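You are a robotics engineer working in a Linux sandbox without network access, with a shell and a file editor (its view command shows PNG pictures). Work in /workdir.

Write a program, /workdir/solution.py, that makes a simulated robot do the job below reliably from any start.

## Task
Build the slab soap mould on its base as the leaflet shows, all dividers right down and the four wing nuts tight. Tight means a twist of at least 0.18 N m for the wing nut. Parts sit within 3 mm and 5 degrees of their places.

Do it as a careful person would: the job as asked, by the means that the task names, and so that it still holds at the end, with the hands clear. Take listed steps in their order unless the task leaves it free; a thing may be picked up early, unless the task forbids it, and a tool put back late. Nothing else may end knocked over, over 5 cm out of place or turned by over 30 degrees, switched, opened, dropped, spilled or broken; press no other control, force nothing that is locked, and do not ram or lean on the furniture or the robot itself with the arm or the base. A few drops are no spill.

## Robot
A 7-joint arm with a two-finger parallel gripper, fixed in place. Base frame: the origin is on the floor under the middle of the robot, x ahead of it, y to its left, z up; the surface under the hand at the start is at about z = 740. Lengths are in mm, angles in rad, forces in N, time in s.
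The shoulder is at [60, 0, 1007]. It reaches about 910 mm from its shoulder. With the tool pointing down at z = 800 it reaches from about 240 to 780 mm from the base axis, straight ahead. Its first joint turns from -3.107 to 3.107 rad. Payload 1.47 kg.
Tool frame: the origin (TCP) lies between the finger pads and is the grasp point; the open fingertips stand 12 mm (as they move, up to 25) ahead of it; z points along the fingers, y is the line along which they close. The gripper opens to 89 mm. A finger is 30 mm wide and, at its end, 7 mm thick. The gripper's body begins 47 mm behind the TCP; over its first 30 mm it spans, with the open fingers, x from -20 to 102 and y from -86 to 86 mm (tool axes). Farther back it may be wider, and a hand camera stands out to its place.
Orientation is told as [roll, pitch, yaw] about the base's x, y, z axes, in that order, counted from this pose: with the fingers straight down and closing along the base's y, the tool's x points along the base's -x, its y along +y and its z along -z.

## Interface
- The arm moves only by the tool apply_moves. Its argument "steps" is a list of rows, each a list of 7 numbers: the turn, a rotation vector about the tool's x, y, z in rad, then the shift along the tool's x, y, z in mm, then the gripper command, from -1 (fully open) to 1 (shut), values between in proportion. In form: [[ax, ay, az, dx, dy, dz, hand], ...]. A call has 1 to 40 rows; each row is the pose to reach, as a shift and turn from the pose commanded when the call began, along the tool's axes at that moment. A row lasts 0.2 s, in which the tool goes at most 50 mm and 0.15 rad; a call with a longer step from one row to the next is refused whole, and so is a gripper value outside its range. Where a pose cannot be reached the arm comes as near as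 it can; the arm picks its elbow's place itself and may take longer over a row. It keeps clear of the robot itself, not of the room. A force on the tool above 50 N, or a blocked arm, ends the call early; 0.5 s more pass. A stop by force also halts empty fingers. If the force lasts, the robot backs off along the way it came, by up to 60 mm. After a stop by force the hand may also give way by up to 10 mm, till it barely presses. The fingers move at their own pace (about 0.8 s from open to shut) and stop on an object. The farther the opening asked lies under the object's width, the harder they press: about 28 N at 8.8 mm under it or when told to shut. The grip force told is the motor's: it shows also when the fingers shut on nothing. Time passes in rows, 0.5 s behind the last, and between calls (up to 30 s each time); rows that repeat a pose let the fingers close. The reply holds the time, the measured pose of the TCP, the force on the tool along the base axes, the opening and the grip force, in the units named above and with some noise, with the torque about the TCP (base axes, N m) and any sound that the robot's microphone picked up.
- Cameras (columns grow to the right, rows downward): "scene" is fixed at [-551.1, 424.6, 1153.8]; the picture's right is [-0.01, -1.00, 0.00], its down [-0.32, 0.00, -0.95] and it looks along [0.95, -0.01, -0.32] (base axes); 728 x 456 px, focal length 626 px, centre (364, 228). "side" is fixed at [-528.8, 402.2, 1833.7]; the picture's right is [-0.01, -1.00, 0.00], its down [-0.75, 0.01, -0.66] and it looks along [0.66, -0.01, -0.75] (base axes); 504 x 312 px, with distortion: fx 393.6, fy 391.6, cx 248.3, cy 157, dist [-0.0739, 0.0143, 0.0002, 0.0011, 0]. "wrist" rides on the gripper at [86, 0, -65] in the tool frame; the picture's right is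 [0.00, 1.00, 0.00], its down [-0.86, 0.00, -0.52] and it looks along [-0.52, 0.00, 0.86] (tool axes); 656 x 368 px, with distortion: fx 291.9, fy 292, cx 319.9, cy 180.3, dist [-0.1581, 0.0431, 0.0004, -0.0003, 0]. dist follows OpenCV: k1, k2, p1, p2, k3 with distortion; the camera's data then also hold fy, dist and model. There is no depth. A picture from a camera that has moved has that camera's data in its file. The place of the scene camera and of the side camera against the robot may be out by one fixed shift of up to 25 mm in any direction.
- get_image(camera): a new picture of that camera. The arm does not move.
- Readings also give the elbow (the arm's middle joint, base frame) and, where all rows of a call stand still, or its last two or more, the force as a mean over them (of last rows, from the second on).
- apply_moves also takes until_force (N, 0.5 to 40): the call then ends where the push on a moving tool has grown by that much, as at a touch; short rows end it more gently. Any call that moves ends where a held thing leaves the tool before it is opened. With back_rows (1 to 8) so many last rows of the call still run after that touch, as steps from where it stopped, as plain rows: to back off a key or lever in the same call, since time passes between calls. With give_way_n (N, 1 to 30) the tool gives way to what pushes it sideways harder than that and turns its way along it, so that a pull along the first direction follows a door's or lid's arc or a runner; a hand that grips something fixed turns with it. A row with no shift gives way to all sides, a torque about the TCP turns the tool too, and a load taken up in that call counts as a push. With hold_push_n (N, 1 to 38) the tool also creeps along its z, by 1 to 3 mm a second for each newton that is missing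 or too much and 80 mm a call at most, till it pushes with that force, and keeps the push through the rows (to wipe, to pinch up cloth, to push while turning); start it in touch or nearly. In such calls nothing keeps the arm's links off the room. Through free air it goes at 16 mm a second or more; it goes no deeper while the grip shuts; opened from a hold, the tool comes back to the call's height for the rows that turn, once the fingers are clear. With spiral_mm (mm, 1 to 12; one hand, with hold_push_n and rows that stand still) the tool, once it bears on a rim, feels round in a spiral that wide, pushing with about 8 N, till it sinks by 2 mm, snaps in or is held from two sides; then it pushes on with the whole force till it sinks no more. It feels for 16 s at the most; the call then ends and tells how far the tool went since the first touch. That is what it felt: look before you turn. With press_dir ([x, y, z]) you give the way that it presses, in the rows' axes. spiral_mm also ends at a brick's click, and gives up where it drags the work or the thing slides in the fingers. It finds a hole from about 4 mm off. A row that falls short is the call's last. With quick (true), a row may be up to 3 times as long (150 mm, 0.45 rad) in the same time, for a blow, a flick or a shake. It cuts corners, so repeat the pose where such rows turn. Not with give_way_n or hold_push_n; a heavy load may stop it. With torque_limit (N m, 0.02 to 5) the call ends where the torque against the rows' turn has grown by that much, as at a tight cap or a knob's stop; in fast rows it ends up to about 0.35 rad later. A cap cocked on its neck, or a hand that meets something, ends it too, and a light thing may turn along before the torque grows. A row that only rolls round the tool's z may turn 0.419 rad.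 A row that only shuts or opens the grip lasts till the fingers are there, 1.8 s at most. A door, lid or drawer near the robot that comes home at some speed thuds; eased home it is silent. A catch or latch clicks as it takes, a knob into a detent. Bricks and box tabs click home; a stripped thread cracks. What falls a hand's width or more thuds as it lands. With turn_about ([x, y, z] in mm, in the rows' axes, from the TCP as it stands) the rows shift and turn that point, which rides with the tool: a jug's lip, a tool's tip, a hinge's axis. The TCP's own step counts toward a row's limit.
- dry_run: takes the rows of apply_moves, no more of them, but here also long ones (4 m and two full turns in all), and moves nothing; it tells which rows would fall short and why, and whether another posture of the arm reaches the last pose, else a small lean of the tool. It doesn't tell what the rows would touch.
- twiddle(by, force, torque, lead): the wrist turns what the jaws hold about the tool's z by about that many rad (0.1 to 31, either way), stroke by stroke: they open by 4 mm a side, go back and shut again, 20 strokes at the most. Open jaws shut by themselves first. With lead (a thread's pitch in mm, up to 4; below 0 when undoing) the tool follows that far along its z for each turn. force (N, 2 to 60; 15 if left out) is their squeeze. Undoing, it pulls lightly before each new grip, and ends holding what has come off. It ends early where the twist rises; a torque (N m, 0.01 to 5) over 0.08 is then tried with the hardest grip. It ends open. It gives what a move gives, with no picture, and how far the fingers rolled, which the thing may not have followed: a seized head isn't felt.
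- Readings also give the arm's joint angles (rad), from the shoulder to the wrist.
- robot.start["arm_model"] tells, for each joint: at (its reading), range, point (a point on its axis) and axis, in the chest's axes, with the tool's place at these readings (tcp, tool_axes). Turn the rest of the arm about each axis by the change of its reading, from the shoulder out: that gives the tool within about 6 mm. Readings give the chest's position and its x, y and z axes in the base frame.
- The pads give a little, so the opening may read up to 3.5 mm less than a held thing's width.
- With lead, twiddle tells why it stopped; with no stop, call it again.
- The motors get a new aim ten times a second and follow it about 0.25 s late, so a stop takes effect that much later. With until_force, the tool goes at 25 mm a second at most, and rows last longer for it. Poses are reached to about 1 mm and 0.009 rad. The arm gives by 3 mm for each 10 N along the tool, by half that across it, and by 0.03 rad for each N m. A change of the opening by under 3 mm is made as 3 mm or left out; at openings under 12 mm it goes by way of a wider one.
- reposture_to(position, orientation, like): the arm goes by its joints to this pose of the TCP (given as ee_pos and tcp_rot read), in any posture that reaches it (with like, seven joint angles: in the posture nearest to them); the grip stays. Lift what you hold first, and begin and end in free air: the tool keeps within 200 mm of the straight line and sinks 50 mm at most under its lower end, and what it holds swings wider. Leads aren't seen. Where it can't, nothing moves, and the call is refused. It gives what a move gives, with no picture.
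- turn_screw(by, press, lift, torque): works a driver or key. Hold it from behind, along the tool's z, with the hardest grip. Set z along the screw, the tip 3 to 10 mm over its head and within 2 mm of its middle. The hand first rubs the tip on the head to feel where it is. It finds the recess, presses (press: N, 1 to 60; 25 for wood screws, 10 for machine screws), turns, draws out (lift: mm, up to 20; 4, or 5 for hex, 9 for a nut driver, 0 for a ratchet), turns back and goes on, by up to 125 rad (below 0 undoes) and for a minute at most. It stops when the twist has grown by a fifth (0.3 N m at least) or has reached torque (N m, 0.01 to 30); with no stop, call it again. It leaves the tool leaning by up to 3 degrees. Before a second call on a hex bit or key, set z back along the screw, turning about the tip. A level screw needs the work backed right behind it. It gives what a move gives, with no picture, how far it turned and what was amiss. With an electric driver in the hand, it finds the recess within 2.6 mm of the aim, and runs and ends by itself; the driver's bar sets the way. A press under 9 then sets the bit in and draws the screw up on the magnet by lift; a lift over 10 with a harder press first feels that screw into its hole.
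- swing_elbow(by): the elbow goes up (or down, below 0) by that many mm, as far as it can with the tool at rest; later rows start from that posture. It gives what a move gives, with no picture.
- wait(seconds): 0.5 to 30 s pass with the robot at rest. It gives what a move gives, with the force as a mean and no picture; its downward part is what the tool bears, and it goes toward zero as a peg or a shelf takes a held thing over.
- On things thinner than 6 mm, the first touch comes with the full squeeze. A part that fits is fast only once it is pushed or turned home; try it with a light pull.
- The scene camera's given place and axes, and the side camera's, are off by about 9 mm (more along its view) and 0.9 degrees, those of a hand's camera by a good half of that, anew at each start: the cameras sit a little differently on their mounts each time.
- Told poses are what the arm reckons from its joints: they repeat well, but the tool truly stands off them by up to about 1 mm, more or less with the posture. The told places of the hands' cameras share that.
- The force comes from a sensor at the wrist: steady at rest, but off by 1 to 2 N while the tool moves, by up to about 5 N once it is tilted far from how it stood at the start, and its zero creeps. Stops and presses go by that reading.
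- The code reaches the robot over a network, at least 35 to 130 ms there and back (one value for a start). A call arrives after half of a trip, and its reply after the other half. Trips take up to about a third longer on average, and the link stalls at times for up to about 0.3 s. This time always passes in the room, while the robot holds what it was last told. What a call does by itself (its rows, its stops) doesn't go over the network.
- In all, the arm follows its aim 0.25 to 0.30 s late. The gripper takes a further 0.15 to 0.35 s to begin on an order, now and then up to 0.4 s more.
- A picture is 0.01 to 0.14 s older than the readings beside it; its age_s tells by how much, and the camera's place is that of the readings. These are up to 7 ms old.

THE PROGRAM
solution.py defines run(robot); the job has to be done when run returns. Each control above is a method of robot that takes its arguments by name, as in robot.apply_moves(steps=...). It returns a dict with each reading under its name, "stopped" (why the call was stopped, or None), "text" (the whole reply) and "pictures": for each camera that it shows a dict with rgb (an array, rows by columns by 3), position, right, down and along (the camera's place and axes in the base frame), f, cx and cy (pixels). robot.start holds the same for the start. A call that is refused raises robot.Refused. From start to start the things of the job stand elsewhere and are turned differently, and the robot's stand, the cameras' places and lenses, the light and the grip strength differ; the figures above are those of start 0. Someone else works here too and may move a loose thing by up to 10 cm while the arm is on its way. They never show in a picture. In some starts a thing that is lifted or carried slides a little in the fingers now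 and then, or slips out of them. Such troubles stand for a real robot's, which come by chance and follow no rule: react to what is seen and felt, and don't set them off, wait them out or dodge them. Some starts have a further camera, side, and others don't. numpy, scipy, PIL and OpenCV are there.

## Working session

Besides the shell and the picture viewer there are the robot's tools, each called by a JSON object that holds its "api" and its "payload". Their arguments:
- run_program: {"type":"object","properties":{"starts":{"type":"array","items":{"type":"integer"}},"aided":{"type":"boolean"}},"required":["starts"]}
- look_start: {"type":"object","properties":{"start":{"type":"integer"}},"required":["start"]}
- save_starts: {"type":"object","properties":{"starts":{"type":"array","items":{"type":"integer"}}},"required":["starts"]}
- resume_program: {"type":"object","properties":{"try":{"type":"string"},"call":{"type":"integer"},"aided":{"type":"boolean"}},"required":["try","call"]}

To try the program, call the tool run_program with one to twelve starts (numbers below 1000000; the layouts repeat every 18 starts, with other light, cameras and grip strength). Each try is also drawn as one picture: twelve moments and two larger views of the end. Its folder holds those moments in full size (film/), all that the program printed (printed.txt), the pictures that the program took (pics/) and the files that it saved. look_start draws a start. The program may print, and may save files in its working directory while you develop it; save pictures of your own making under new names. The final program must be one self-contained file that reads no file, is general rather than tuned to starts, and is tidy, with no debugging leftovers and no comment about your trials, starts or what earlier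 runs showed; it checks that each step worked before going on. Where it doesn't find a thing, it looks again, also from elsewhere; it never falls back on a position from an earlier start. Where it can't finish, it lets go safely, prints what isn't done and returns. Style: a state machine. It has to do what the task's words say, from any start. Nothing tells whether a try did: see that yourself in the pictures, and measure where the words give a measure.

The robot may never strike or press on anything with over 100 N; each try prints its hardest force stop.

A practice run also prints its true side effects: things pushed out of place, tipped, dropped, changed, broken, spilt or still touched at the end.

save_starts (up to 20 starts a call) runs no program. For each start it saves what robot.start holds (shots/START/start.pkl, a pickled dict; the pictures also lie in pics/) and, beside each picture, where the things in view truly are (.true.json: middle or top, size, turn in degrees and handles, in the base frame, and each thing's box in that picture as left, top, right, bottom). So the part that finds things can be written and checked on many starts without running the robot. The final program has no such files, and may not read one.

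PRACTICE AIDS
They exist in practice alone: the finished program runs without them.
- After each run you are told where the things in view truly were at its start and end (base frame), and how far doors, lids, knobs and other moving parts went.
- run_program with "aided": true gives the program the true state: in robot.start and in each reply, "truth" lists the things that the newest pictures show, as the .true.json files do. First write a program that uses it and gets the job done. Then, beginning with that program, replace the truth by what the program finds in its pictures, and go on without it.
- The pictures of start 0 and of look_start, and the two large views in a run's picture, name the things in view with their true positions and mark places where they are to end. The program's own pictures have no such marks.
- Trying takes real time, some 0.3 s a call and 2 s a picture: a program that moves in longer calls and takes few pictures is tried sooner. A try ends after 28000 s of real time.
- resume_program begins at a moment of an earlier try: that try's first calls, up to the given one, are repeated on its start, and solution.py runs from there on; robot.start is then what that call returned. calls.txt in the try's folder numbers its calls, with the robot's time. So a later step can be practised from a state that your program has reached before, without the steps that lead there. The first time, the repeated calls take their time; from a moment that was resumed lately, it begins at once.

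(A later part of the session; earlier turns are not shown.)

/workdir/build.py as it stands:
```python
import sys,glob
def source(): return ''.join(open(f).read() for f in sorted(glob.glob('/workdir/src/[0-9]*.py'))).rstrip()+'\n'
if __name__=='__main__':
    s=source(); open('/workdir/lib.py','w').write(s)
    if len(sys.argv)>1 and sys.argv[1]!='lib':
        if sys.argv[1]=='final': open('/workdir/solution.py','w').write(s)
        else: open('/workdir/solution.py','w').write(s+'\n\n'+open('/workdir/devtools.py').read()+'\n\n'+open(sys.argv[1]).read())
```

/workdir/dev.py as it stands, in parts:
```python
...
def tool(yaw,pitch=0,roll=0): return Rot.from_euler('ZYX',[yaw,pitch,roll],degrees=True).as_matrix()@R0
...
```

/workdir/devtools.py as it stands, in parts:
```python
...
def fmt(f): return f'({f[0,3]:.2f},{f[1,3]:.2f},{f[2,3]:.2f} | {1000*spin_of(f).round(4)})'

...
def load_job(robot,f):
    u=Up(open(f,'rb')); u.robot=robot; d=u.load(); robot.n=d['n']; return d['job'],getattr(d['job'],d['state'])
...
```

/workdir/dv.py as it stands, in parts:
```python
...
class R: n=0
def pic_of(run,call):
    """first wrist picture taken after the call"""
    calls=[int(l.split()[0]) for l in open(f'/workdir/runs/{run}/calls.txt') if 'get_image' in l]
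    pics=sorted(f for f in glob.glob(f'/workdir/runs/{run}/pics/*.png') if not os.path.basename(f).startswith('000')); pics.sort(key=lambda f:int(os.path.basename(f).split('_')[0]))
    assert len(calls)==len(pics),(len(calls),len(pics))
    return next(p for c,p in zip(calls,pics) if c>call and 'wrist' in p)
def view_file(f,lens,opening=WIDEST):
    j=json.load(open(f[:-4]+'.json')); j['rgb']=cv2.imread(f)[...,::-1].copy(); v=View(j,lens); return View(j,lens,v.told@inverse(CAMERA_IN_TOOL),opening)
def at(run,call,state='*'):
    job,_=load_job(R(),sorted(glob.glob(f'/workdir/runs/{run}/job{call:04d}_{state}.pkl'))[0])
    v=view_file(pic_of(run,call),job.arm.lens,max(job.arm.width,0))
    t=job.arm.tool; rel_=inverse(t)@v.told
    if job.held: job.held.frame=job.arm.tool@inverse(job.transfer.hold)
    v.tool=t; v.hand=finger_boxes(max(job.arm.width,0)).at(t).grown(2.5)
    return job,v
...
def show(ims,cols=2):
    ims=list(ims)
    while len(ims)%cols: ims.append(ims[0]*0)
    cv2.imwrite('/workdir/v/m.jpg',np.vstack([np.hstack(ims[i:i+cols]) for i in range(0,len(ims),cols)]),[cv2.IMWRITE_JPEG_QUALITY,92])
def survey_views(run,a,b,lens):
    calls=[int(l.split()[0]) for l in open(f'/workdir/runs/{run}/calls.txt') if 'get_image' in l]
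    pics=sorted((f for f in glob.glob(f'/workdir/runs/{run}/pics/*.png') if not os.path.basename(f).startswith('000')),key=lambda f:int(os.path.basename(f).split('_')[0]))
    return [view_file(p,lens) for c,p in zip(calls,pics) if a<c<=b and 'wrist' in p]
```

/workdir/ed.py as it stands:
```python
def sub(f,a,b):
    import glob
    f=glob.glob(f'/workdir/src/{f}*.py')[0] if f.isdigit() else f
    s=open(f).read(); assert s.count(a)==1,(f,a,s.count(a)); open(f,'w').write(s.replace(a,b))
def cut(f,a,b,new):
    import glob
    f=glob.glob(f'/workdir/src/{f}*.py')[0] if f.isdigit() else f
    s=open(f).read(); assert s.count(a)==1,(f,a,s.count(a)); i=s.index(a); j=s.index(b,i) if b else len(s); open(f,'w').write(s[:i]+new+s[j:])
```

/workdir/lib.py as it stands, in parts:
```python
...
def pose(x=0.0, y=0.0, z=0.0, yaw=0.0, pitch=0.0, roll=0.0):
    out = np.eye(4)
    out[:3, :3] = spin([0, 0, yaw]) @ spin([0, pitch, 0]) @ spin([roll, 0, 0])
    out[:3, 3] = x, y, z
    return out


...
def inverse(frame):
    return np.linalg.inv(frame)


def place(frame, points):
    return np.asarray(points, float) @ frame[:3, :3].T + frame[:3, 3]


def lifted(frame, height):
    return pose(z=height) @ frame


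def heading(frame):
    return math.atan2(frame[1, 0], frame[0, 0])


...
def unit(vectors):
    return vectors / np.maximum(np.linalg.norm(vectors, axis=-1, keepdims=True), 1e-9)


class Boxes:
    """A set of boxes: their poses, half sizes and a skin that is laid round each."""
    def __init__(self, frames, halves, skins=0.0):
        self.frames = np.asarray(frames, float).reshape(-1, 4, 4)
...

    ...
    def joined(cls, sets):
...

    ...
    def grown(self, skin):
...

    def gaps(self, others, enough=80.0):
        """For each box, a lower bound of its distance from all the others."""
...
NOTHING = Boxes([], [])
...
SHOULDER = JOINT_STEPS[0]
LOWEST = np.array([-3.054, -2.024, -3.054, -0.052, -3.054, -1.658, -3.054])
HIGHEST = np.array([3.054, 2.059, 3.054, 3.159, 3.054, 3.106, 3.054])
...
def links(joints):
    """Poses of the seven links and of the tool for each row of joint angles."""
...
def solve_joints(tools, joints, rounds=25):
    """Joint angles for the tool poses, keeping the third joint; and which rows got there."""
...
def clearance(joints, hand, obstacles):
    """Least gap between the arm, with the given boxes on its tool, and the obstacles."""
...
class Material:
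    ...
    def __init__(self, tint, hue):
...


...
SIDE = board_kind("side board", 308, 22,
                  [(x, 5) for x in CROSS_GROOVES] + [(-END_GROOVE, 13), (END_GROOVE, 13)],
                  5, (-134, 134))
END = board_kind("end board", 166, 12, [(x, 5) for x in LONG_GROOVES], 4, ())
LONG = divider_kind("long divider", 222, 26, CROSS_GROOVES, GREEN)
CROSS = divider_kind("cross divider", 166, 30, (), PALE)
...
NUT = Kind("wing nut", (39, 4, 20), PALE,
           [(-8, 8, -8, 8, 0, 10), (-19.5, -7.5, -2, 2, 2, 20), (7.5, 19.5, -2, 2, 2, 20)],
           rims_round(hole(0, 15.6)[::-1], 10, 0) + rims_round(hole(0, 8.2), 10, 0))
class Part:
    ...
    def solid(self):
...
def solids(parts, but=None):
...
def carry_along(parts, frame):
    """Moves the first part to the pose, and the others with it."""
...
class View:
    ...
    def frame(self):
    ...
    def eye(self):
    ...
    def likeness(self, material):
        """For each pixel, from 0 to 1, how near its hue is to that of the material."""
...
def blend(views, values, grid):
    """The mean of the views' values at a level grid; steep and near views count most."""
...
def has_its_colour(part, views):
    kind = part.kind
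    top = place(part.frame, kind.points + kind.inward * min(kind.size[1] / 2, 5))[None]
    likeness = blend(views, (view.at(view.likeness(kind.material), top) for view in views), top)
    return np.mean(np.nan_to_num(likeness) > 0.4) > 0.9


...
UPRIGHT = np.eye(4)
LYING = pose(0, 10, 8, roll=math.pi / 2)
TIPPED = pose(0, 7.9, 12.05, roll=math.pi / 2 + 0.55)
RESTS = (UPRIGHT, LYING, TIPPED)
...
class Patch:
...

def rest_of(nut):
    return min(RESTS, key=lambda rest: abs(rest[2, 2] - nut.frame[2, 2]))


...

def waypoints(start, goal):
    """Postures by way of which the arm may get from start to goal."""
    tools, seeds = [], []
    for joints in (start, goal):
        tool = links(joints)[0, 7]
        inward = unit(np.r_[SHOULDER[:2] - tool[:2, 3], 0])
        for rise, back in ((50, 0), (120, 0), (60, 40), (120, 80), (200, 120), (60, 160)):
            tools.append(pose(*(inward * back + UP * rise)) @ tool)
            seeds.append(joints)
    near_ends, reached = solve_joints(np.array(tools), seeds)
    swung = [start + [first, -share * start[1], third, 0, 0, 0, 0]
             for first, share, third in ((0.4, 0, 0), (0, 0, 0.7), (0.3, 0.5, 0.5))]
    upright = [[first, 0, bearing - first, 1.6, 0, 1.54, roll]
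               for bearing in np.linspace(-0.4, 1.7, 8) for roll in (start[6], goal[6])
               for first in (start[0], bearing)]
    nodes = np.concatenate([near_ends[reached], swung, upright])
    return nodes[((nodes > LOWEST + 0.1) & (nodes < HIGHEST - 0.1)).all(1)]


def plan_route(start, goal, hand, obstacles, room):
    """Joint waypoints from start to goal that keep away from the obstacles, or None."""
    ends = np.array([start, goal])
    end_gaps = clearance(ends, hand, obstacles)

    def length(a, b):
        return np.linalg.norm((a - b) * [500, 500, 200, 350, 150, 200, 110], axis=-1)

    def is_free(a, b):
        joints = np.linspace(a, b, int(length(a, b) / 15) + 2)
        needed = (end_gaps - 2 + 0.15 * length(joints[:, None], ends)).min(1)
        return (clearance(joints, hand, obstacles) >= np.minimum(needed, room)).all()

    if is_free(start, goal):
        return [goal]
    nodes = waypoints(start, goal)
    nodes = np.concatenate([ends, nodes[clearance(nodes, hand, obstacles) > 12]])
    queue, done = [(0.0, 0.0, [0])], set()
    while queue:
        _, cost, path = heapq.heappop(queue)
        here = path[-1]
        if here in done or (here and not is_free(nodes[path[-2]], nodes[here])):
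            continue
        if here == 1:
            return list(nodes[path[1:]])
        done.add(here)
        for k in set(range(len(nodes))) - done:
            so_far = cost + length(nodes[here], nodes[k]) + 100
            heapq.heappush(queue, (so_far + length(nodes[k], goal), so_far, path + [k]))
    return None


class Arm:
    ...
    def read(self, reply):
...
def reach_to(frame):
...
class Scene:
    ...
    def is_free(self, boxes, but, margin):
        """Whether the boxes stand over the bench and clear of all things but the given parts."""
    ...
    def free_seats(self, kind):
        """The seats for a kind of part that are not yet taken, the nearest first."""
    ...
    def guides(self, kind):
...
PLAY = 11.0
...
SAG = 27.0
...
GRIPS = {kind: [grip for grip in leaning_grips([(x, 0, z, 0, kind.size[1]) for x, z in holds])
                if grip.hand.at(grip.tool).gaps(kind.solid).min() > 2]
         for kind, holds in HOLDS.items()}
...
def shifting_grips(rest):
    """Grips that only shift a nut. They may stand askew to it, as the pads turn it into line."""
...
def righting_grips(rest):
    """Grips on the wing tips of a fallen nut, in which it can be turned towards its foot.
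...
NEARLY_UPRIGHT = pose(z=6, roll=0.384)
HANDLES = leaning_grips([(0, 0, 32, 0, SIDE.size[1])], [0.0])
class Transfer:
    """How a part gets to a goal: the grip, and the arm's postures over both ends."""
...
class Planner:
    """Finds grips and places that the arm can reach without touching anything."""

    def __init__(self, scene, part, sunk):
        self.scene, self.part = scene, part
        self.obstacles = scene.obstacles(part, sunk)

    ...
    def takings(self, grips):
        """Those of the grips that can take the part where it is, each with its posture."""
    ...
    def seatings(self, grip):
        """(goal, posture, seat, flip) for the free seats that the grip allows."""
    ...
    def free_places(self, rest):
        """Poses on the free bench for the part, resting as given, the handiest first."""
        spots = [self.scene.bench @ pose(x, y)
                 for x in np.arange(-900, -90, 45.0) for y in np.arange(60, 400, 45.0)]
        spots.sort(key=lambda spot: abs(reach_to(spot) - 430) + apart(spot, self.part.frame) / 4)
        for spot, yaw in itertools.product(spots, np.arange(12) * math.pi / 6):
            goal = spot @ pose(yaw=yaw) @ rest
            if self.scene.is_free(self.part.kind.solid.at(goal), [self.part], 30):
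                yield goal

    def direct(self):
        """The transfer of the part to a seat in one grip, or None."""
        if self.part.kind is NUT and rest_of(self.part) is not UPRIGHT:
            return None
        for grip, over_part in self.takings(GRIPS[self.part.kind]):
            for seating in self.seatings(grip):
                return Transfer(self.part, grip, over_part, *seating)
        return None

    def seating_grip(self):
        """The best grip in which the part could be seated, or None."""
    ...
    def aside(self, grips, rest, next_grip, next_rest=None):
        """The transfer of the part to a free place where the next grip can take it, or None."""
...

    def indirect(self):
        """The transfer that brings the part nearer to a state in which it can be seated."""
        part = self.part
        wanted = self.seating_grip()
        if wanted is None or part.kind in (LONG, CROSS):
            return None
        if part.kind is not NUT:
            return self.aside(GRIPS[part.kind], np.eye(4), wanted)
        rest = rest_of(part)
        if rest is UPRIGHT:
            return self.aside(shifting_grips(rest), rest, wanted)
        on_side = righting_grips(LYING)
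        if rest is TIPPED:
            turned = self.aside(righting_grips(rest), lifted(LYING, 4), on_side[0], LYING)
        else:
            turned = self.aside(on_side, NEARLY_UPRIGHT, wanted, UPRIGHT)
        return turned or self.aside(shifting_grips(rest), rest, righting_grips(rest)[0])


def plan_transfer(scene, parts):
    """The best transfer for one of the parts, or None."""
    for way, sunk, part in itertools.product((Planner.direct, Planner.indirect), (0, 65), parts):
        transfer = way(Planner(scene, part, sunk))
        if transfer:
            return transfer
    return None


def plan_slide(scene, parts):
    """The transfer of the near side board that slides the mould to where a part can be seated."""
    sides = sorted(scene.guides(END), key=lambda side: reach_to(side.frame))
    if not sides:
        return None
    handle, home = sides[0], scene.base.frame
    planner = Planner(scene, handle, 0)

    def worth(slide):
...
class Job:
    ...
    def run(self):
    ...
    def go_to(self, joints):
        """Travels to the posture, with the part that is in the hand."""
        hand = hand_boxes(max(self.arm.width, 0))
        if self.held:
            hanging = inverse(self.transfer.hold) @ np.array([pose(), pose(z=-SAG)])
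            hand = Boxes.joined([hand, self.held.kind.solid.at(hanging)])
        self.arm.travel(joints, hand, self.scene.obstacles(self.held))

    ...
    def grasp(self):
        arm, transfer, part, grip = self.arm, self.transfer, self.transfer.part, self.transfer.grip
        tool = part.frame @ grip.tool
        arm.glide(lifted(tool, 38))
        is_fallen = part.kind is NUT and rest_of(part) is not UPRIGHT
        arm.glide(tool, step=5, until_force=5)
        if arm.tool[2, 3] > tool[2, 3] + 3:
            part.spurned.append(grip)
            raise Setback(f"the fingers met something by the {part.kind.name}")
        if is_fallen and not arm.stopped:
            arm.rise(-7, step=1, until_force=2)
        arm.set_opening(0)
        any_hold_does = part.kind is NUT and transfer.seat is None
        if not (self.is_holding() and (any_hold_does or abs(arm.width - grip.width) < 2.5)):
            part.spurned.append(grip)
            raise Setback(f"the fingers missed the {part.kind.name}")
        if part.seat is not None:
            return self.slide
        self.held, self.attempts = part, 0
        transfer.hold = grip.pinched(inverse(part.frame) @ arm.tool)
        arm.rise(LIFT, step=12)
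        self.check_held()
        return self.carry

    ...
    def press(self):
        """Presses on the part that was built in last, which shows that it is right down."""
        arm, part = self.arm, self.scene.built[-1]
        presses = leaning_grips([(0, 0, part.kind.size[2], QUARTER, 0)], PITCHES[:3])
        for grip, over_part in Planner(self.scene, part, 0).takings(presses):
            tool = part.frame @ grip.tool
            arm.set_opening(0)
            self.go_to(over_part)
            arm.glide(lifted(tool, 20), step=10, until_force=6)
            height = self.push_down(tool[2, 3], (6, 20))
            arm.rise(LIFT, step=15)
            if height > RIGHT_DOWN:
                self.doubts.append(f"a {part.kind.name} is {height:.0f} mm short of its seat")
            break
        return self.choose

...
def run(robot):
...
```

```bash
cd /workdir; python3 sm.py 036 7 | cut -c1-170 | grep -v "The mould is built"; python3 tr.py $(ls runs | grep ^036) | cut -c1-260
```

```text
036_start11 829 finish wing nut t=1565 real=1307 {'survey': 0, 'slide': 2, 'set_down': 4, 'align': 16, 'tighten': 4} trials [0, 1, 0, 0, 0, 0, 0, 0, 0, 0, 2, 0]
     [767 align wing nut]  [ -79.6 -161.6  -51.2] tilt 0 0.3 SLID
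036_start16 914 finish wing nut t=1675 real=1367 {'survey': 1, 'slide': 3, 'set_down': 4, 'align': 16, 'tighten': 4} trials [0, 4, 1, 1, 0, 1, 0, 0, 0, 0, 0, 0]
     [240 align long divider]  [-0.2 -0.2 -6.9] tilt 0 0.2 SLID
     [359 grasp cross divider] Setback in grasp: the cross divider has left the fingers
     [413 align cross divider]  [ -1.8   0.  -26.8] tilt 0 0.2 SLID
     [591 align wing nut]  [ 0.4  0.1 -2.7] tilt 0 0.2 SLID
     [852 align wing nut]  [ -86.7 -156.   -51.3] tilt 0 0.1 SLID
036_start18 947 recover wing nut t=1656 real=1361 {'survey': 4, 'slide': 0, 'set_down': 4, 'align': 15, 'tighten': 3} trials [0, 4, 1, 0, 0, 0, 0, 0, 0, 0, 2, 0]
     [127 align end board]  [-0.6 -0.1 -7.1] tilt 0 0.2 SLID
     [524 grasp wing nut] Setback in grasp: the wing nut has left the fingers
     [815 grasp wing nut] Setback in grasp: the fingers missed the wing nut
     [873 carry wing nut] Setback in carry: the arm was stopped on its way (the held thing left the tool; the commanded pose is now the 
     [911 choose wing nut] Setback in choose: no wing nut is to be seen
     [947 choose wing nut] Setback in choose: no wing nut is to be seen
036_start23 931 finish wing nut t=1689 real=1402 {'survey': 2, 'slide': 0, 'set_down': 6, 'align': 16, 'tighten': 4} trials [0, 0, 0, 0, 0, 0, 0, 0, 0, 0, 0, 0]
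     [138 align end board]  [ 0.2  0.1 -7.4] tilt 0 0.3 SLID
     [296 align cross divider]  [-2.3 -0.5 -5.1] tilt 0 0.0 SLID
     [543 carry wing nut] Setback in carry: the arm was stopped on its way (the held thing left the tool; the commanded pose is now the 
     [602 align wing nut]  [  21.9 -179.2  -52. ] tilt 0 0.4 SLID
     [704 carry wing nut] Setback in carry: the arm was stopped on its way (the held thing left the tool; the commanded pose is now the 
036_start24 854 finish wing nut t=1595 real=1373 {'survey': 1, 'slide': 3, 'set_down': 4, 'align': 16, 'tighten': 4} trials [0, 2, 0, 0, 0, 0, 0, 0, 0, 0, 0, 0]
     [62 align side board]  [-0.3  0.7 -3.2] tilt 0 0.1 SLID
     [170 carry long divider] Setback in carry: no clear way for the arm
     [339 align cross divider]  [-1.4 -1.  -5.2] tilt 0 0.2 SLID
     [689 align wing nut]  [   2.7 -180.6  -52.8] tilt 0 0.1 SLID
036_start25 931 finish wing nut t=1737 real=1413 {'survey': 2, 'slide': 1, 'set_down': 4, 'align': 16, 'tighten': 4} trials [0, 2, 1, 2, 0, 1, 0, 0, 0, 0, 2, 0]
     [261 align cross divider]  [ 0.4 -0.3 -3. ] tilt 0 0.1 SLID
     [289 align cross divider]  [ 0.4  0.1 -5.7] tilt 0 0.2 SLID
     [367 grasp clamp bar] Setback in grasp: the clamp bar has left the fingers
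     [445 grasp clamp bar] Setback in grasp: the clamp bar has left the fingers
     [740 align wing nut]  [  -0.  -179.7  -51.6] tilt 0 0.1 SLID
036_start26 1035 finish wing nut t=1869 real=1483 {'survey': 2, 'slide': 2, 'set_down': 3, 'align': 19, 'tighten': 4} trials [0, 1, 0, 0, 0, 0, 0, 0, 0, 0, 0, 13, 13, 13,
     [82 align side board]  [-0.3  1.  -4.2] tilt 0 0.3 SLID
     [134 align end board]  [ 0.2  1.1 -3.9] tilt 1 0.2 SLID
     [299 align cross divider]  [-1.  -0.4 -4.1] tilt 0 0.3 SLID
     [365 align clamp bar]  [-67.1  -1.2  -0.5] tilt 0 0.0 SLID
     [422 align clamp bar]  [-67.3  -1.6  -5.3] tilt 4 0.1 SLID
     [481 align clamp bar]  [-67.4  -1.    0.9] tilt 0 0.2 SLID
     [483 enter clamp bar] Setback in enter: the clamp bar does not enter its seat
036_start27 787 finish wing nut t=1470 real=1275 {'survey': 0, 'slide': 0, 'set_down': 2, 'align': 16, 'tighten': 4} trials [2, 0, 2, 1, 0, 0, 0, 0, 0, 0, 2, 0]
     [338 align cross divider]  [ 0.4  0.7 -6.1] tilt 0 0.2 SLID
     [430 align wing nut]  [  70.   -75.7 -141.3] tilt 90 0.0 SLID
     [724 align wing nut]  [-1.3  0.9 -2.3] tilt 1 0.2 SLID
036_start28 729 finish wing nut t=1378 real=1207 {'survey': 0, 'slide': 0, 'set_down': 1, 'align': 16, 'tighten': 4} trials [0, 0, 0, 0, 0, 0, 0, 0, 0, 0, 1, 0]
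     [396 align wing nut]  [-114.9   73.  -140.5] tilt 0 0.1 SLID
036_start29 922 finish wing nut t=1655 real=1382 {'survey': 2, 'slide': 3, 'set_down': 3, 'align': 16, 'tighten': 4} trials [2, 0, 0, 0, 0, 0, 0, 0, 0, 0, 1, 0]
     [341 grasp clamp bar] Setback in grasp: the fingers met something by the clamp bar
     [800 carry wing nut] Setback in carry: the arm was stopped on its way (the held thing left the tool; the commanded pose is now the 
     [860 align wing nut]  [ -81.7 -157.7  -53.8] tilt 0 0.2 SLID
036_start30 815 finish wing nut t=1521 real=1313 {'survey': 0, 'slide': 1, 'set_down': 2, 'align': 17, 'tighten': 4} trials [1, 0, 0, 0, 0, 1, 0, 0, 2, 4, 0, 0, 0]
     [114 align end board]  [ 0.2  0.2 -4.4] tilt 0 0.1 SLID
     [156 carry long divider] #159 reposture_to REFUSED it found no way there; nothing moved [435. 450. 898.] [ 0.88  0.45  0.    1.64  0.  
     [236 align cross divider]  [ 0.4  0.5 -4.3] tilt 0 0.2 SLID
     [298 align cross divider]  [  0.6  -0.3 -23.7] tilt 0 0.2 SLID
     [304 align cross divider]  [5.1 0.  5.5] tilt 4 0.2 SLID
     [752 align wing nut]  [ -62.1 -170.   -51.9] tilt 0 0.2 SLID
036_start31 170 recover  t=341 real=740 {'survey': 3, 'slide': 0, 'set_down': 0, 'align': 1, 'tighten': 0} trials [0]
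     [76 choose side board] Setback in choose: there is no way to bring a side board to its place
     [113 choose t=212 real=480] Setback in choose: there is no way to bring a side board to its place
     [133 choose t=266 real=547] Setback in choose: there is no way to bring a side board to its place
     [170 choose t=341 real=685] Setback in choose: there is no way to bring a side board to its place
036_start11
036_start16
   363 grasp: the cross divider has left the fingers p=[553.0, 402.5, 861.9] | cross divider [((553, 403, 781), 49, 0), ((392, 513, 795), -132, 0), ((359, 542, 795), -132, 0), ((424, 484, 795), -132, 0)]
036_start18
   528 grasp: the wing nut has left the fingers p=[485.2, 134.3, 838.8] | wing nut [((378, 73, 748), 5, 90), ((477, 86, 746), -8, 119), ((199, 447, 837), -47, 0)]
   819 grasp: the fingers missed the wing nut p=[610.8, 93.8, 767.5] | wing nut [((424, 299, 837), -81, 0), ((296, 596, 837), 127, 0), ((198, 444, 837), -47, 0)]
   874 carry: the arm was stopped on its way (the held thing left  p=[412.1, 114.6, 937.7] | wing nut [((424, 299, 837), -81, 0), ((296, 596, 837), 127, 0), ((198, 444, 837), -47, 0)]
   911 choose: no wing nut is to be seen p=[-13.7, 672.6, 1068.2] | wing nut [((424, 299, 837), -81, 0), ((296, 596, 837), 127, 0), ((198, 444, 837), -47, 0)]
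   947 choose: no wing nut is to be seen p=[57.8, 658.4, 1069.0] | wing nut [((424, 299, 837), -81, 0), ((296, 596, 837), 127, 0), ((198, 444, 837), -47, 0)]
036_start23
   544 carry: the arm was stopped on its way (the held thing left  p=[377.6, -178.7, 840.8] | wing nut [((378, 179, 837), -91, 0), ((324, -370, 748), 9, 90), ((409, -87, 837), -134, 0)]
   706 carry: the arm was stopped on its way (the held thing left  p=[398.0, -243.8, 881.6] | wing nut [((378, 179, 837), -91, 0), ((434, -238, 746), 25, 119), ((410, -87, 837), -134, 0)]
036_start24
   170 carry: no clear way for the arm p=[749.0, 205.0, 861.1] | long divider [((725, 226, 779), 56, 0), ((751, 208, 844), 56, 0)]
036_start25
   371 grasp: the clamp bar has left the fingers p=[202.3, 414.8, 814.1] | clamp bar [((188, 435, 747), 38, 0), ((353, 264, 747), 37, 0)]
   449 grasp: the clamp bar has left the fingers p=[203.0, 415.3, 830.5] | clamp bar [((186, 430, 747), 35, 0), ((471, 448, 819), 146, 0)]
036_start26
   540 enter: the clamp bar does not enter its seat p=[284.6, 614.2, 907.4] | clamp bar [((234, 567, 888), 133, 0), ((463, 417, 819), 133, 0)]
   625 carry: the arm was stopped on its way (the held thing left  p=[489.3, 232.9, 857.1] | wing nut [((448, 279, 748), 84, 90), ((587, 181, 750), 42, 0), ((495, 220, 750), 84, 0)]
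036_start27
036_start28
036_start29
   343 grasp: the fingers met something by the clamp bar p=[379.4, 191.5, 777.6] | clamp bar [((247, 406, 747), 44, 0), ((317, 227, 747), 52, 0)]
   802 carry: the arm was stopped on its way (the held thing left  p=[466.9, 182.2, 933.8] | wing nut [((399, 302, 837), -79, 0), ((522, 433, 837), 101, 0), ((204, 485, 837), -50, 0)]
036_start30
036_start31
   76 choose: there is no way to bring a side board to its place p=[347.7, 479.2, 863.7] |  []
   113 choose: there is no way to bring a side board to its place p=[65.6, 693.3, 1068.9] |  []
   133 choose: there is no way to bring a side board to its place p=[379.9, 589.5, 1059.5] |  []
   170 choose: there is no way to bring a side board to its place p=[23.5, 777.6, 1069.3] |  []
```

```bash
cd /workdir && cat > q33.py <<'EOF'
exec(open('dv.py').read())
import time
job,_=load_job(R(),sorted(glob.glob('runs/036_start31/*_choose.pkl'))[1]); sc=job.scene
parts=[p for p in sc.loose if p.kind is SIDE]; print(fmt(parts[0].frame), reach_to(parts[0].frame))
for HOVER in (22,36):
    t=time.time()
    pl=Planner(sc,parts[0],0)
    print(HOVER,'takings',len(list(pl.takings(GRIPS[SIDE]))),'seatings',sum(any(pl.seatings(g)) for g in GRIPS[SIDE]),time.time()-t)
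    T=plan_slide(sc,parts); print('slide',T and (T.goal-T.part.frame)[:2,3],time.time()-t)
print(sc.is_free(solids(sc.mould),sc.mould,8), len(sc.clutter.halves))
h=sc.built[0]
for sign in(-1,1): print([sc.is_free(solids(sc.mould).at(pose(*(sign*s*h.frame[:3,1]))),sc.mould,8) for s in range(10,160,10)])
print(next(Planner(sc,h,0).takings(HANDLES),None))
print([(p.kind.name,round(float(p.solid.gaps(solids(sc.mould)).min()))) for p in sc.loose], sc.clutter.gaps(solids(sc.mould)).min(), sc.leaflet.gaps(solids(sc.mould)).min())
EOF
python3 q33.py; grep "^==" runs/035_start13/log.txt | head -22 | cut -c1-40 | tr '\n' ';'
```

```text
(179.27,733.47,740.48 | [   -0.      0.  -2332.1]) 743.108494894092
22 takings 31 seatings 0 1.3512537479400635
slide None 12.726633548736572
36 takings 31 seatings 0 1.4625625610351562
slide None 12.909891843795776
True 50
[np.True_, np.True_, np.True_, np.True_, np.True_, np.False_, np.False_, np.False_, np.False_, np.False_, np.False_, np.False_, np.False_, np.False_, np.False_]
[np.True_, np.True_, np.True_, np.False_, np.False_, np.False_, np.False_, np.False_, np.False_, np.False_, np.False_, np.False_, np.False_, np.False_, np.False_]
(<__main__.Grip object at 0x7fdacd17a930>, array([ 1.08,  0.4 ,  0.  ,  1.75,  0.  ,  0.98, -1.22]))
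[('side board', 80), ('end board', 80), ('end board', 80), ('long divider', 80), ('long divider', 80), ('cross divider', 80), ('cross divider', 80), ('cross divider', 80), ('cross divider', 76), ('clamp bar', 80), ('clamp bar', 64), ('wing nut', 80), ('wing nut', 80), ('wing nut', 80), ('wing nut', 80)] 80.0 34.24323864115482
== 0 orient  t=0 real=0;== 40 calibrate  t=48 real=258;== 52 choose  t=95 real=294;== 52 approach side board t=95 real=295;== 56 grasp side board t=109 real=298;== 60 carry side board t=115 real=300;== 62 align side board t=121 real=304;== 64 enter side board t=122 real=306;== 68 insert side board t=129 real=308;== 73 choose side board t=139 real=313;== 73 approach side board t=139 real=333;== 77 grasp side board t=152 real=336;== 80 slide side board t=157 real=337;== 85 choose side board t=164 real=341;== 85 approach side board t=164 real=342;== 90 grasp side board t=171 real=344;== 94 carry side board t=178 real=347;== 96 align side board t=181 real=349;== 98 enter side board t=182 real=350;== 124 insert side board t=218 real=367;== 129 choose side board t=228 real=372;== 129 approach end board t=228 real=373;
```

View /workdir/runs/036_start18/film.png

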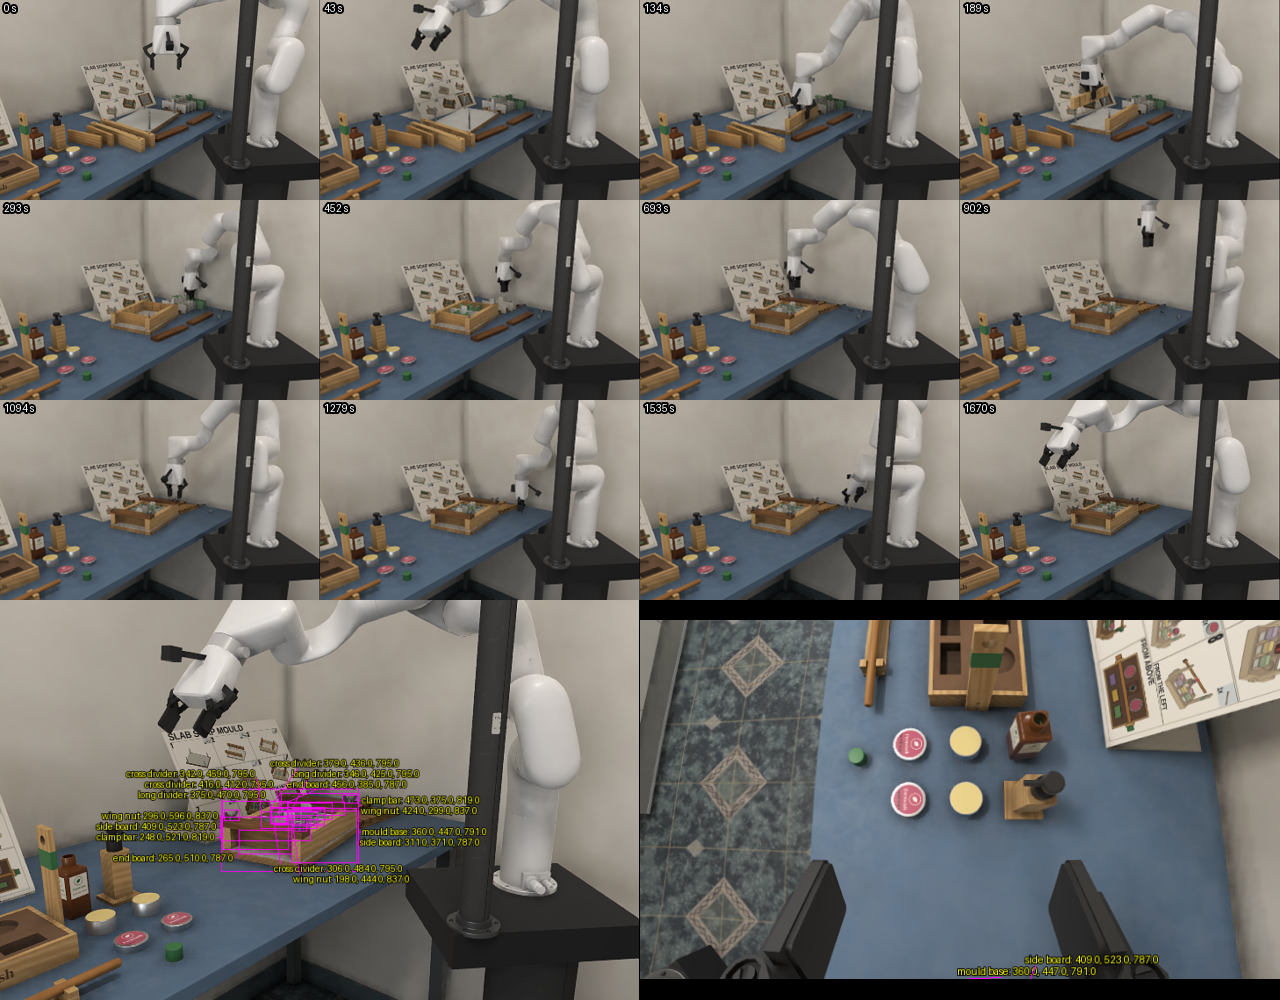

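```bash
cd /workdir && grep -A14 "^== 863\|^== 86[4-9] grasp" runs/036_start18/log.txt | grep "^#\|^==" | cut -c1-110 | head -14; grep "^#873\|^#874" runs/036_start18/log.txt | sed 's/.*q=//' | cut -c1-300; cat > q34.py <<'EOF'
exec(open('dv.py').read())
job,_=load_job(R(),glob.glob('runs/036_start18/job0875_recover.pkl')[0] if glob.glob('runs/036_start18/job0875_recover.pkl') else sorted(glob.glob('runs/036_start18/job08*_recover.pkl'))[-1])
vs=survey_views('036_start18',875,911,job.arm.lens); print(len(vs), fmt(job.transfer.origin), fmt(job.transfer.goal),fmt(job.scene.bench))
show([v.rgb[...,::-1] for v in vs[:4]])
EOF
python3 q34.py
```

```text
== 868 grasp wing nut t=1540 real=1282
#869 apply_ n=2  t=1542 (0.2) p=[546.8, 88.5, 806.3] r=[-0.004, -0.175, -0.904] F=[0.0, 1.3, -1.2] M=[-0.23, -
#870 apply_ n=8 {'until_force': 5} t=1544 (0.5) p=[546.3, 87.9, 768.3] r=[-0.004, -0.175, -0.904] F=[-0.2, 1.1
#871 apply_ n=7 {'until_force': 2} t=1546 (0.4) p=[547.0, 88.2, 764.8] r=[-0.002, -0.174, -0.902] F=[-0.2, 1.0
#872 apply_ n=2  t=1548 (0.6) p=[546.8, 88.7, 765.9] r=[0.0, -0.176, -0.902] F=[0.6, 0.8, 1.5] M=[-0.2, -0.04,
#873 apply_ n=6  t=1549 (0.7) p=[546.3, 88.4, 829.5] r=[0.0, -0.174, -0.902] F=[-0.1, 1.3, -1.4] M=[-0.21, -0.
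== 873 carry wing nut t=1549 real=1284
#874 repost n=0  t=1556 (2.6) p=[412.1, 114.6, 937.7] r=[0.0, 0.375, 0.799] F=[-0.4, 0.6, -0.2] M=[-0.08, -0.0
== 874 recover wing nut t=1556 real=1288
#877 apply_ n=2  t=1559 (0.4) p=[412.0, 114.5, 937.7] r=[0.0, 0.375, 0.799] F=[-0.5, 0.7, 0.1] M=[-0.08, -0.07
#878 apply_ n=1 {'until_force': 15} t=1560 (0.3) p=[412.2, 114.5, 939.9] r=[0.0, 0.375, 0.799] F=[-0.1, 0.6, 0
== 878 survey wing nut t=1560 real=1289
#879 apply_ n=2  t=1562 (0.5) p=[412.2, 114.5, 939.8] r=[0.0, 0.375, 0.799] F=[0.0, 0.5, 0.0] M=[-0.07, 0.0, 0
[ 0.2   0.24  0.02  2.2  -0.27  0.65 -1.8 ] joints allow a turn about the tool's z of: [5.76, -1.396]
[ 0.54 -0.02 -0.13  2.12 -0.15  1.39  2.8 ] heard: thud, thud stopped: the held thing left the tool; the commanded pose is now the measured one
10 (555.05,77.57,752.05 | [  815.9 -2355.7 -1318.9]) (489.91,140.83,752.00 | [1482.2 -613.9 -613.9]) (472.23,-67.77,740.00 | [   0.     0.  -785.4])
```

View /workdir/v/m.jpg

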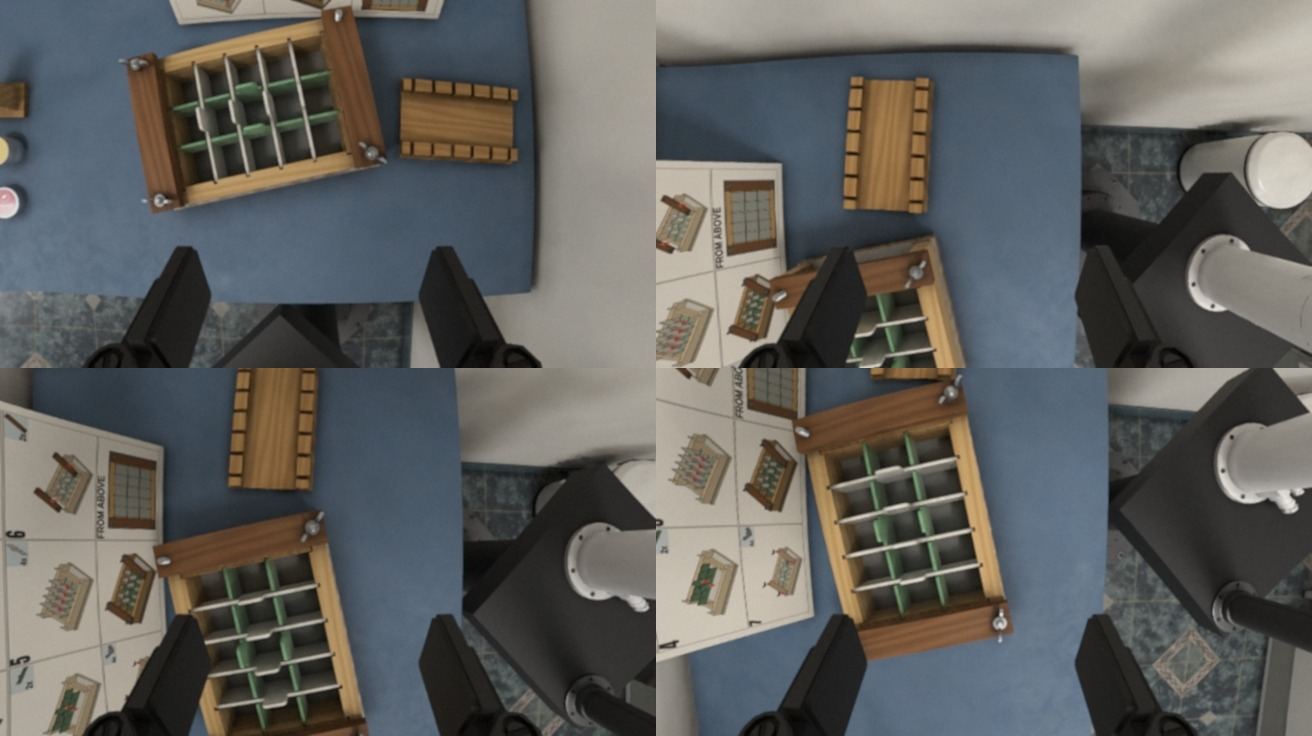

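```bash
cd /workdir && cp lib.py lib_old.py && cat > e2.py <<'EOF'
from ed import *
cut('60','def waypoints(start, goal):','def plan_route','''def waypoints(start, goal):
    """Postures by way of which the arm may get from start to goal, and the toll for each.

    The cheapest are low and between the two ends, from where a part would not fall far.
    """
    ends = links([start, goal])[:, 7]
    detours = [(rise, 0, 0) for rise in (25, 50, 85, 120)]
    detours += [(30, 0.25, 0), (60, 0.25, 0), (100, 0.25, 0), (120, 0.5, 0)]
    detours += [(35, 0, 20), (60, 0, 40), (120, 0, 80), (200, 0, 120), (60, 0, 160)]
    tools = [pose(*((other - tool)[:2, 3] * share + unit(SHOULDER[:2] - tool[:2, 3]) * back), rise)
             @ tool for tool, other in (ends, ends[::-1]) for rise, share, back in detours]
    near_ends, reached = solve_joints(np.array(tools), np.repeat([start, goal], len(detours), 0))
    swung = [start + [first, -share * start[1], third, 0, 0, 0, 0]
             for first, share, third in ((0.4, 0, 0), (0, 0, 0.7), (0.3, 0.5, 0.5))]
    upright = [[first, 0, bearing - first, 1.6, 0, 1.54, roll]
               for bearing in np.linspace(-0.4, 1.7, 8) for roll in (start[6], goal[6])
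               for first in (start[0], bearing)]
    nodes = np.concatenate([near_ends[reached], swung, upright])
    tolls = np.full(len(nodes), 700.0)
    tolls[:reached.sum()] = 40 + (np.array(2 * detours) @ [1.5, 0, 3])[reached]
    inside = ((nodes > LOWEST + 0.1) & (nodes < HIGHEST - 0.1)).all(1)
    return nodes[inside], tolls[inside]


''')
sub('60','''    nodes = waypoints(start, goal)
    nodes = np.concatenate([ends, nodes[clearance(nodes, hand, obstacles) > 12]])
''','''    nodes, tolls = waypoints(start, goal)
    clear = clearance(nodes, hand, obstacles) > 12
    nodes, tolls = np.concatenate([ends, nodes[clear]]), np.r_[0, 0, tolls[clear]]
''')
sub('60','nodes[k]) + 100','nodes[k]) + tolls[k]')
sub('80','''            hanging = inverse(self.transfer.hold) @ np.array([pose(), pose(z=-SAG)])
            hand = Boxes.joined([hand, self.held.kind.solid.at(hanging)])
''','''            kind, held = self.held.kind, inverse(self.transfer.hold)
            sagged = kind.solid.at(held @ pose(z=-min(SAG, kind.size[2] / 2))).grown(-10)
            hand = Boxes.joined([hand, kind.solid.at(held), sagged])
''')
EOF
python3 e2.py && python3 build.py lib && cat > q32.py <<'EOF'
import sys
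src=open('dv.py').read()
exec(src.replace('lib.py',sys.argv[1]))
from multiprocessing import Pool
def one(run):
    out=[]
    for g in sorted(glob.glob(run+'/*_carry.pkl')):
        job,_=load_job(R(),g); T=job.transfer; arm=job.arm
        if not job.held: continue
        got=[]
        def travel(goal,hand,ob):
            t=time.time(); r=plan_route(arm.joints,goal,hand,ob,30); s=30
            if r is None: r=plan_route(arm.joints,goal,hand,ob,12); s=12
            got.append((r,s,time.time()-t))
        arm.travel=travel; job.go_to(T.over_goal); r,s,t=got[0]
        if r is None: print('NONE',g); continue
        P=np.concatenate([np.linspace(a,b,20) for a,b in zip([arm.joints]+r,r)])
        c=(inverse(job.scene.bench)@links(P)[:,7]@inverse(T.hold))[:,:3,3]
        out.append((job.held.kind.name+(' aside' if T.seat is None else ''),c[:,2].max(),c[:,2].mean(),c[:,1].min(),min(c[0,1],c[-1,1])-c[:,1].min(),s,t,abs(np.diff(P[:,6])).sum()))
    return out
A=sum(Pool(2).map(one,sorted(glob.glob('runs/036*'))),[])
for k in sorted({a[0] for a in A}):
    B=np.array([a[1:] for a in A if a[0]==k]); print(f'{k:18}',len(B),'zmax med/max',np.median(B[:,0]).round(),B[:,0].max().round(),'zmean',B[:,1].mean().round(),'edge min',np.percentile(B[:,2],[0,20]).round(),'swing out',B[:,3].max().round(),'tight',(B[:,4]==12).sum(),'t',B[:,5].mean().round(1),B[:,5].max().round(1),'roll',B[:,6].mean().round(1))
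EOF
python3 q32.py lib_old.py; python3 q32.py lib.py
```

```text
NONE runs/036_start24/job0170_carry.pkl
clamp bar          23 zmax med/max 354.0 355.0 zmean 187.0 edge min [41. 58.] swing out 6.0 tight 1 t 1.0 3.2 roll 2.7
clamp bar aside    1 zmax med/max 353.0 353.0 zmean 233.0 edge min [42. 42.] swing out 25.0 tight 0 t 1.1 1.1 roll 1.5
cross divider      44 zmax med/max 192.0 375.0 zmean 154.0 edge min [ 51. 241.] swing out 215.0 tight 0 t 0.9 3.6 roll 2.7
end board          22 zmax med/max 185.0 344.0 zmean 152.0 edge min [ 55. 147.] swing out 165.0 tight 0 t 0.6 1.4 roll 1.4
long divider       22 zmax med/max 210.0 344.0 zmean 150.0 edge min [110. 221.] swing out 125.0 tight 3 t 0.9 2.4 roll 2.0
long divider aside 1 zmax med/max 73.0 73.0 zmean 72.0 edge min [293. 293.] swing out 0.0 tight 0 t 0.0 0.0 roll 0.0
side board         23 zmax med/max 185.0 266.0 zmean 147.0 edge min [ 78. 157.] swing out 88.0 tight 0 t 0.3 1.0 roll 1.5
wing nut           45 zmax med/max 190.0 346.0 zmean 154.0 edge min [45. 60.] swing out 62.0 tight 0 t 0.5 1.6 roll 2.6
wing nut aside     38 zmax med/max 113.0 360.0 zmean 94.0 edge min [-13.  46.] swing out 75.0 tight 1 t 0.7 7.4 roll 1.7
clamp bar          23 zmax med/max 165.0 354.0 zmean 134.0 edge min [41. 58.] swing out 0.0 tight 0 t 0.7 1.3 roll 2.7
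clamp bar aside    1 zmax med/max 163.0 163.0 zmean 133.0 edge min [66. 66.] swing out 0.0 tight 0 t 0.6 0.6 roll 1.5
cross divider      44 zmax med/max 171.0 228.0 zmean 136.0 edge min [210. 247.] swing out 73.0 tight 0 t 1.3 4.7 roll 2.8
end board          22 zmax med/max 158.0 228.0 zmean 123.0 edge min [127. 154.] swing out 32.0 tight 0 t 0.6 2.2 roll 1.5
long divider       23 zmax med/max 171.0 271.0 zmean 137.0 edge min [198. 237.] swing out 17.0 tight 0 t 1.0 2.3 roll 2.1
long divider aside 1 zmax med/max 73.0 73.0 zmean 72.0 edge min [293. 293.] swing out 0.0 tight 0 t 0.0 0.0 roll 0.0
side board         23 zmax med/max 166.0 200.0 zmean 136.0 edge min [136. 174.] swing out 0.0 tight 0 t 0.5 1.1 roll 1.6
wing nut           45 zmax med/max 140.0 200.0 zmean 116.0 edge min [45. 60.] swing out 0.0 tight 0 t 0.3 1.3 roll 2.6
wing nut aside     38 zmax med/max 94.0 360.0 zmean 78.0 edge min [33. 46.] swing out 35.0 tight 1 t 1.1 12.0 roll 1.7
```

```bash
cd /workdir && cat > e3.py <<'EOF'
from ed import *
sub('75','''    def __init__(self, scene, part, sunk):
        self.scene, self.part = scene, part
''','''    def __init__(self, scene, part, sunk=0, keep_free=NOTHING):
        self.scene, self.part, self.keep_free = scene, part, keep_free
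''')
sub('75','''        for spot, yaw in itertools.product(spots, np.arange(12) * math.pi / 6):
            goal = spot @ pose(yaw=yaw) @ rest
            if self.scene.is_free(self.part.kind.solid.at(goal), [self.part], 30):
                yield goal
''','''        for spot, turn in itertools.product(spots, sorted(range(-150, 181, 30), key=abs)):
            goal = pose(*spot[:3, 3], heading(self.part.frame) + math.radians(turn)) @ rest
            solid = self.part.kind.solid.at(goal)
            if self.scene.is_free(solid, [self.part], 30) and solid.gaps(self.keep_free).min() > 30:
                yield goal
''')
cut('75','    def indirect(self):','def plan_transfer','''    def shift(self, next_grip):
        """The transfer of the part, resting as it does, to a handier place, or None."""
        if self.part.kind is NUT:
            return self.aside(shifting_grips(rest_of(self.part)), rest_of(self.part), next_grip)
        return self.aside(GRIPS[self.part.kind], UPRIGHT, next_grip)

    def indirect(self):
        """The transfer that brings the part nearer to a state in which it can be seated."""
        kind, rest = self.part.kind, rest_of(self.part)
        wanted = self.seating_grip()
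        if wanted is None or kind in (LONG, CROSS):
            return None
        if rest is UPRIGHT:
            return self.shift(wanted)
        on_side = righting_grips(LYING)
        if rest is TIPPED:
            turned = self.aside(righting_grips(rest), lifted(LYING, 4), on_side[0], LYING)
        else:
            turned = self.aside(on_side, NEARLY_UPRIGHT, wanted, UPRIGHT)
        return turned or self.shift(righting_grips(rest)[0])

    def clearing(self):
        """The transfer of the part out of the way, or None."""
        rest = rest_of(self.part)
        return self.shift((GRIPS[self.part.kind] if rest is UPRIGHT else righting_grips(rest))[0])


''')
sub('75','if self.part.kind is NUT and rest_of(self.part) is not UPRIGHT:','if rest_of(self.part) is not UPRIGHT:')
cut('75','def plan_slide(scene, parts):',None,'''def useful_slide(scene, parts, across, ignored):
    """The shift of the mould, clear of all but the ignored parts, that lets parts be seated."""
    home = scene.base.frame

    def worth(slide):
        carry_along(scene.mould, slide @ home)
        planners = [Planner(scene, part) for part in parts]
        if parts[0].kind is NUT:
            count = len(list(planners[0].seatings(GRIPS[NUT][0])))
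        else:
            count = any(planner.direct() for planner in planners)
        carry_along(scene.mould, home)
        return count

    def is_free(slide):
        return scene.is_free(solids(scene.mould).at(slide), scene.mould + ignored, 8)

    best, most = None, worth(np.eye(4))
    enough = len(scene.free_seats(NUT)) if parts[0].kind is NUT else 1
    for sign in (-1, 1):
        slides = (pose(*(sign * step * across)) for step in range(10, 160, 10))
        free = list(itertools.takewhile(is_free, slides))
        for slide, further in zip(free, free[1:] + free[-1:]):
            if most < enough and (count := worth(slide)) > most:
                best, most = further, count
    return best


def plan_slide(scene, parts):
    """The transfer of the near side board that slides the mould to where a part can be seated.

    If a loose part is in the way of that, the transfer that clears it away.
    """
    handle = min(scene.guides(END), key=lambda side: reach_to(side.frame), default=None)
    taking = handle and next(Planner(scene, handle).takings(HANDLES), None)
    if not taking:
        return None
    slide = useful_slide(scene, parts, handle.frame[:3, 1], [])
    if slide is not None:
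        return Transfer(handle, *taking, slide @ handle.frame, None)
    movable = [part for part in scene.loose if part.kind not in (LONG, CROSS)]
    slide = useful_slide(scene, parts, handle.frame[:3, 1], movable)
    if slide is None:
        return None
    slid = solids(scene.mould).at(slide).grown(15)
    return Planner(scene, min(movable, key=lambda part: part.solid.gaps(slid).min()),
                   keep_free=slid).clearing()
''')
sub('80','Planner(self.scene, part, 0)','Planner(self.scene, part)')
sub('80','is_fallen = part.kind is NUT and rest_of(part) is not UPRIGHT','is_fallen = rest_of(part) is not UPRIGHT')
sub('55','''def rest_of(nut):
    return min(RESTS, key=lambda rest: abs(rest[2, 2] - nut.frame[2, 2]))''','''def rest_of(part):
    return min(RESTS, key=lambda rest: abs(rest[2, 2] - part.frame[2, 2]))''')
sub('50','''    return np.mean(np.nan_to_num(likeness) > 0.4) > 0.9
''','''    return (likeness > 0.4).sum() > 0.9 * max(np.isfinite(likeness).sum(), likeness.size / 4)
''')
EOF
python3 e3.py && python3 build.py lib && cat > q33.py <<'EOF'
exec(open('dv.py').read())
import time
job,_=load_job(R(),sorted(glob.glob('runs/036_start31/*_choose.pkl'))[1]); sc=job.scene
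parts=[p for p in sc.loose if p.kind is SIDE]
for k in range(4):
    t=time.time(); T=plan_transfer(sc,parts) or plan_slide(sc,parts); print(T.part.kind.name,fmt(T.part.frame),fmt(T.goal),T.seat is not None,time.time()-t)
    if T.seat is not None: break
    if T.part.seat is None: T.part.frame=T.goal
    else: carry_along(sc.mould,pose(*(T.goal-T.part.frame)[:3,3])@sc.base.frame)
# colour check on approach views
from multiprocessing import Pool
def one(run):
    out=[]
    L=[l.split() for l in open(run+'/log.txt') if l.startswith('==')]
    for g in sorted(glob.glob(run+'/*_carry.pkl')):
        n=int(g[-14:-10]); i=next(k for k,l in enumerate(L) if int(l[1])==n and l[2]=='carry')
        if L[i-1][2]!='grasp': continue
        job,_=load_job(R(),g); p=job.held
        if p.kind is NUT: continue
        v=view_file(pic_of(run[5:],int(L[i-2][1])),job.arm.lens,p.kind.size[1]+PLAY); kind=p.kind
        top = place(p.frame, kind.points + kind.inward * min(kind.size[1] / 2, 5))[None]
        l = blend([v], [v.at(v.likeness(kind.material), top)], top)
        out.append((kind.name,round((l>.4).sum()/max(np.isfinite(l).sum(),1),2),round(np.isfinite(l).mean(),2),run[5:]+f':{n}'))
    return out
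A=sum(Pool(2).map(one,sorted(glob.glob('runs/036*')+glob.glob('runs/035*'))),[])
for k in sorted({a[0] for a in A}): print(k,sorted((float(a[1]),a[3]) for a in A if a[0]==k)[:5],'vis',min(a[2] for a in A if a[0]==k))
EOF
python3 q33.py
```

```text
Traceback (most recent call last):
  File "/workdir/q33.py", line 6, in <module>
    t=time.time(); T=plan_transfer(sc,parts) or plan_slide(sc,parts); print(T.part.kind.name,fmt(T.part.frame),fmt(T.goal),T.seat is not None,time.time()-t)
                                                                            ^^^^^^
AttributeError: 'NoneType' object has no attribute 'part'
```

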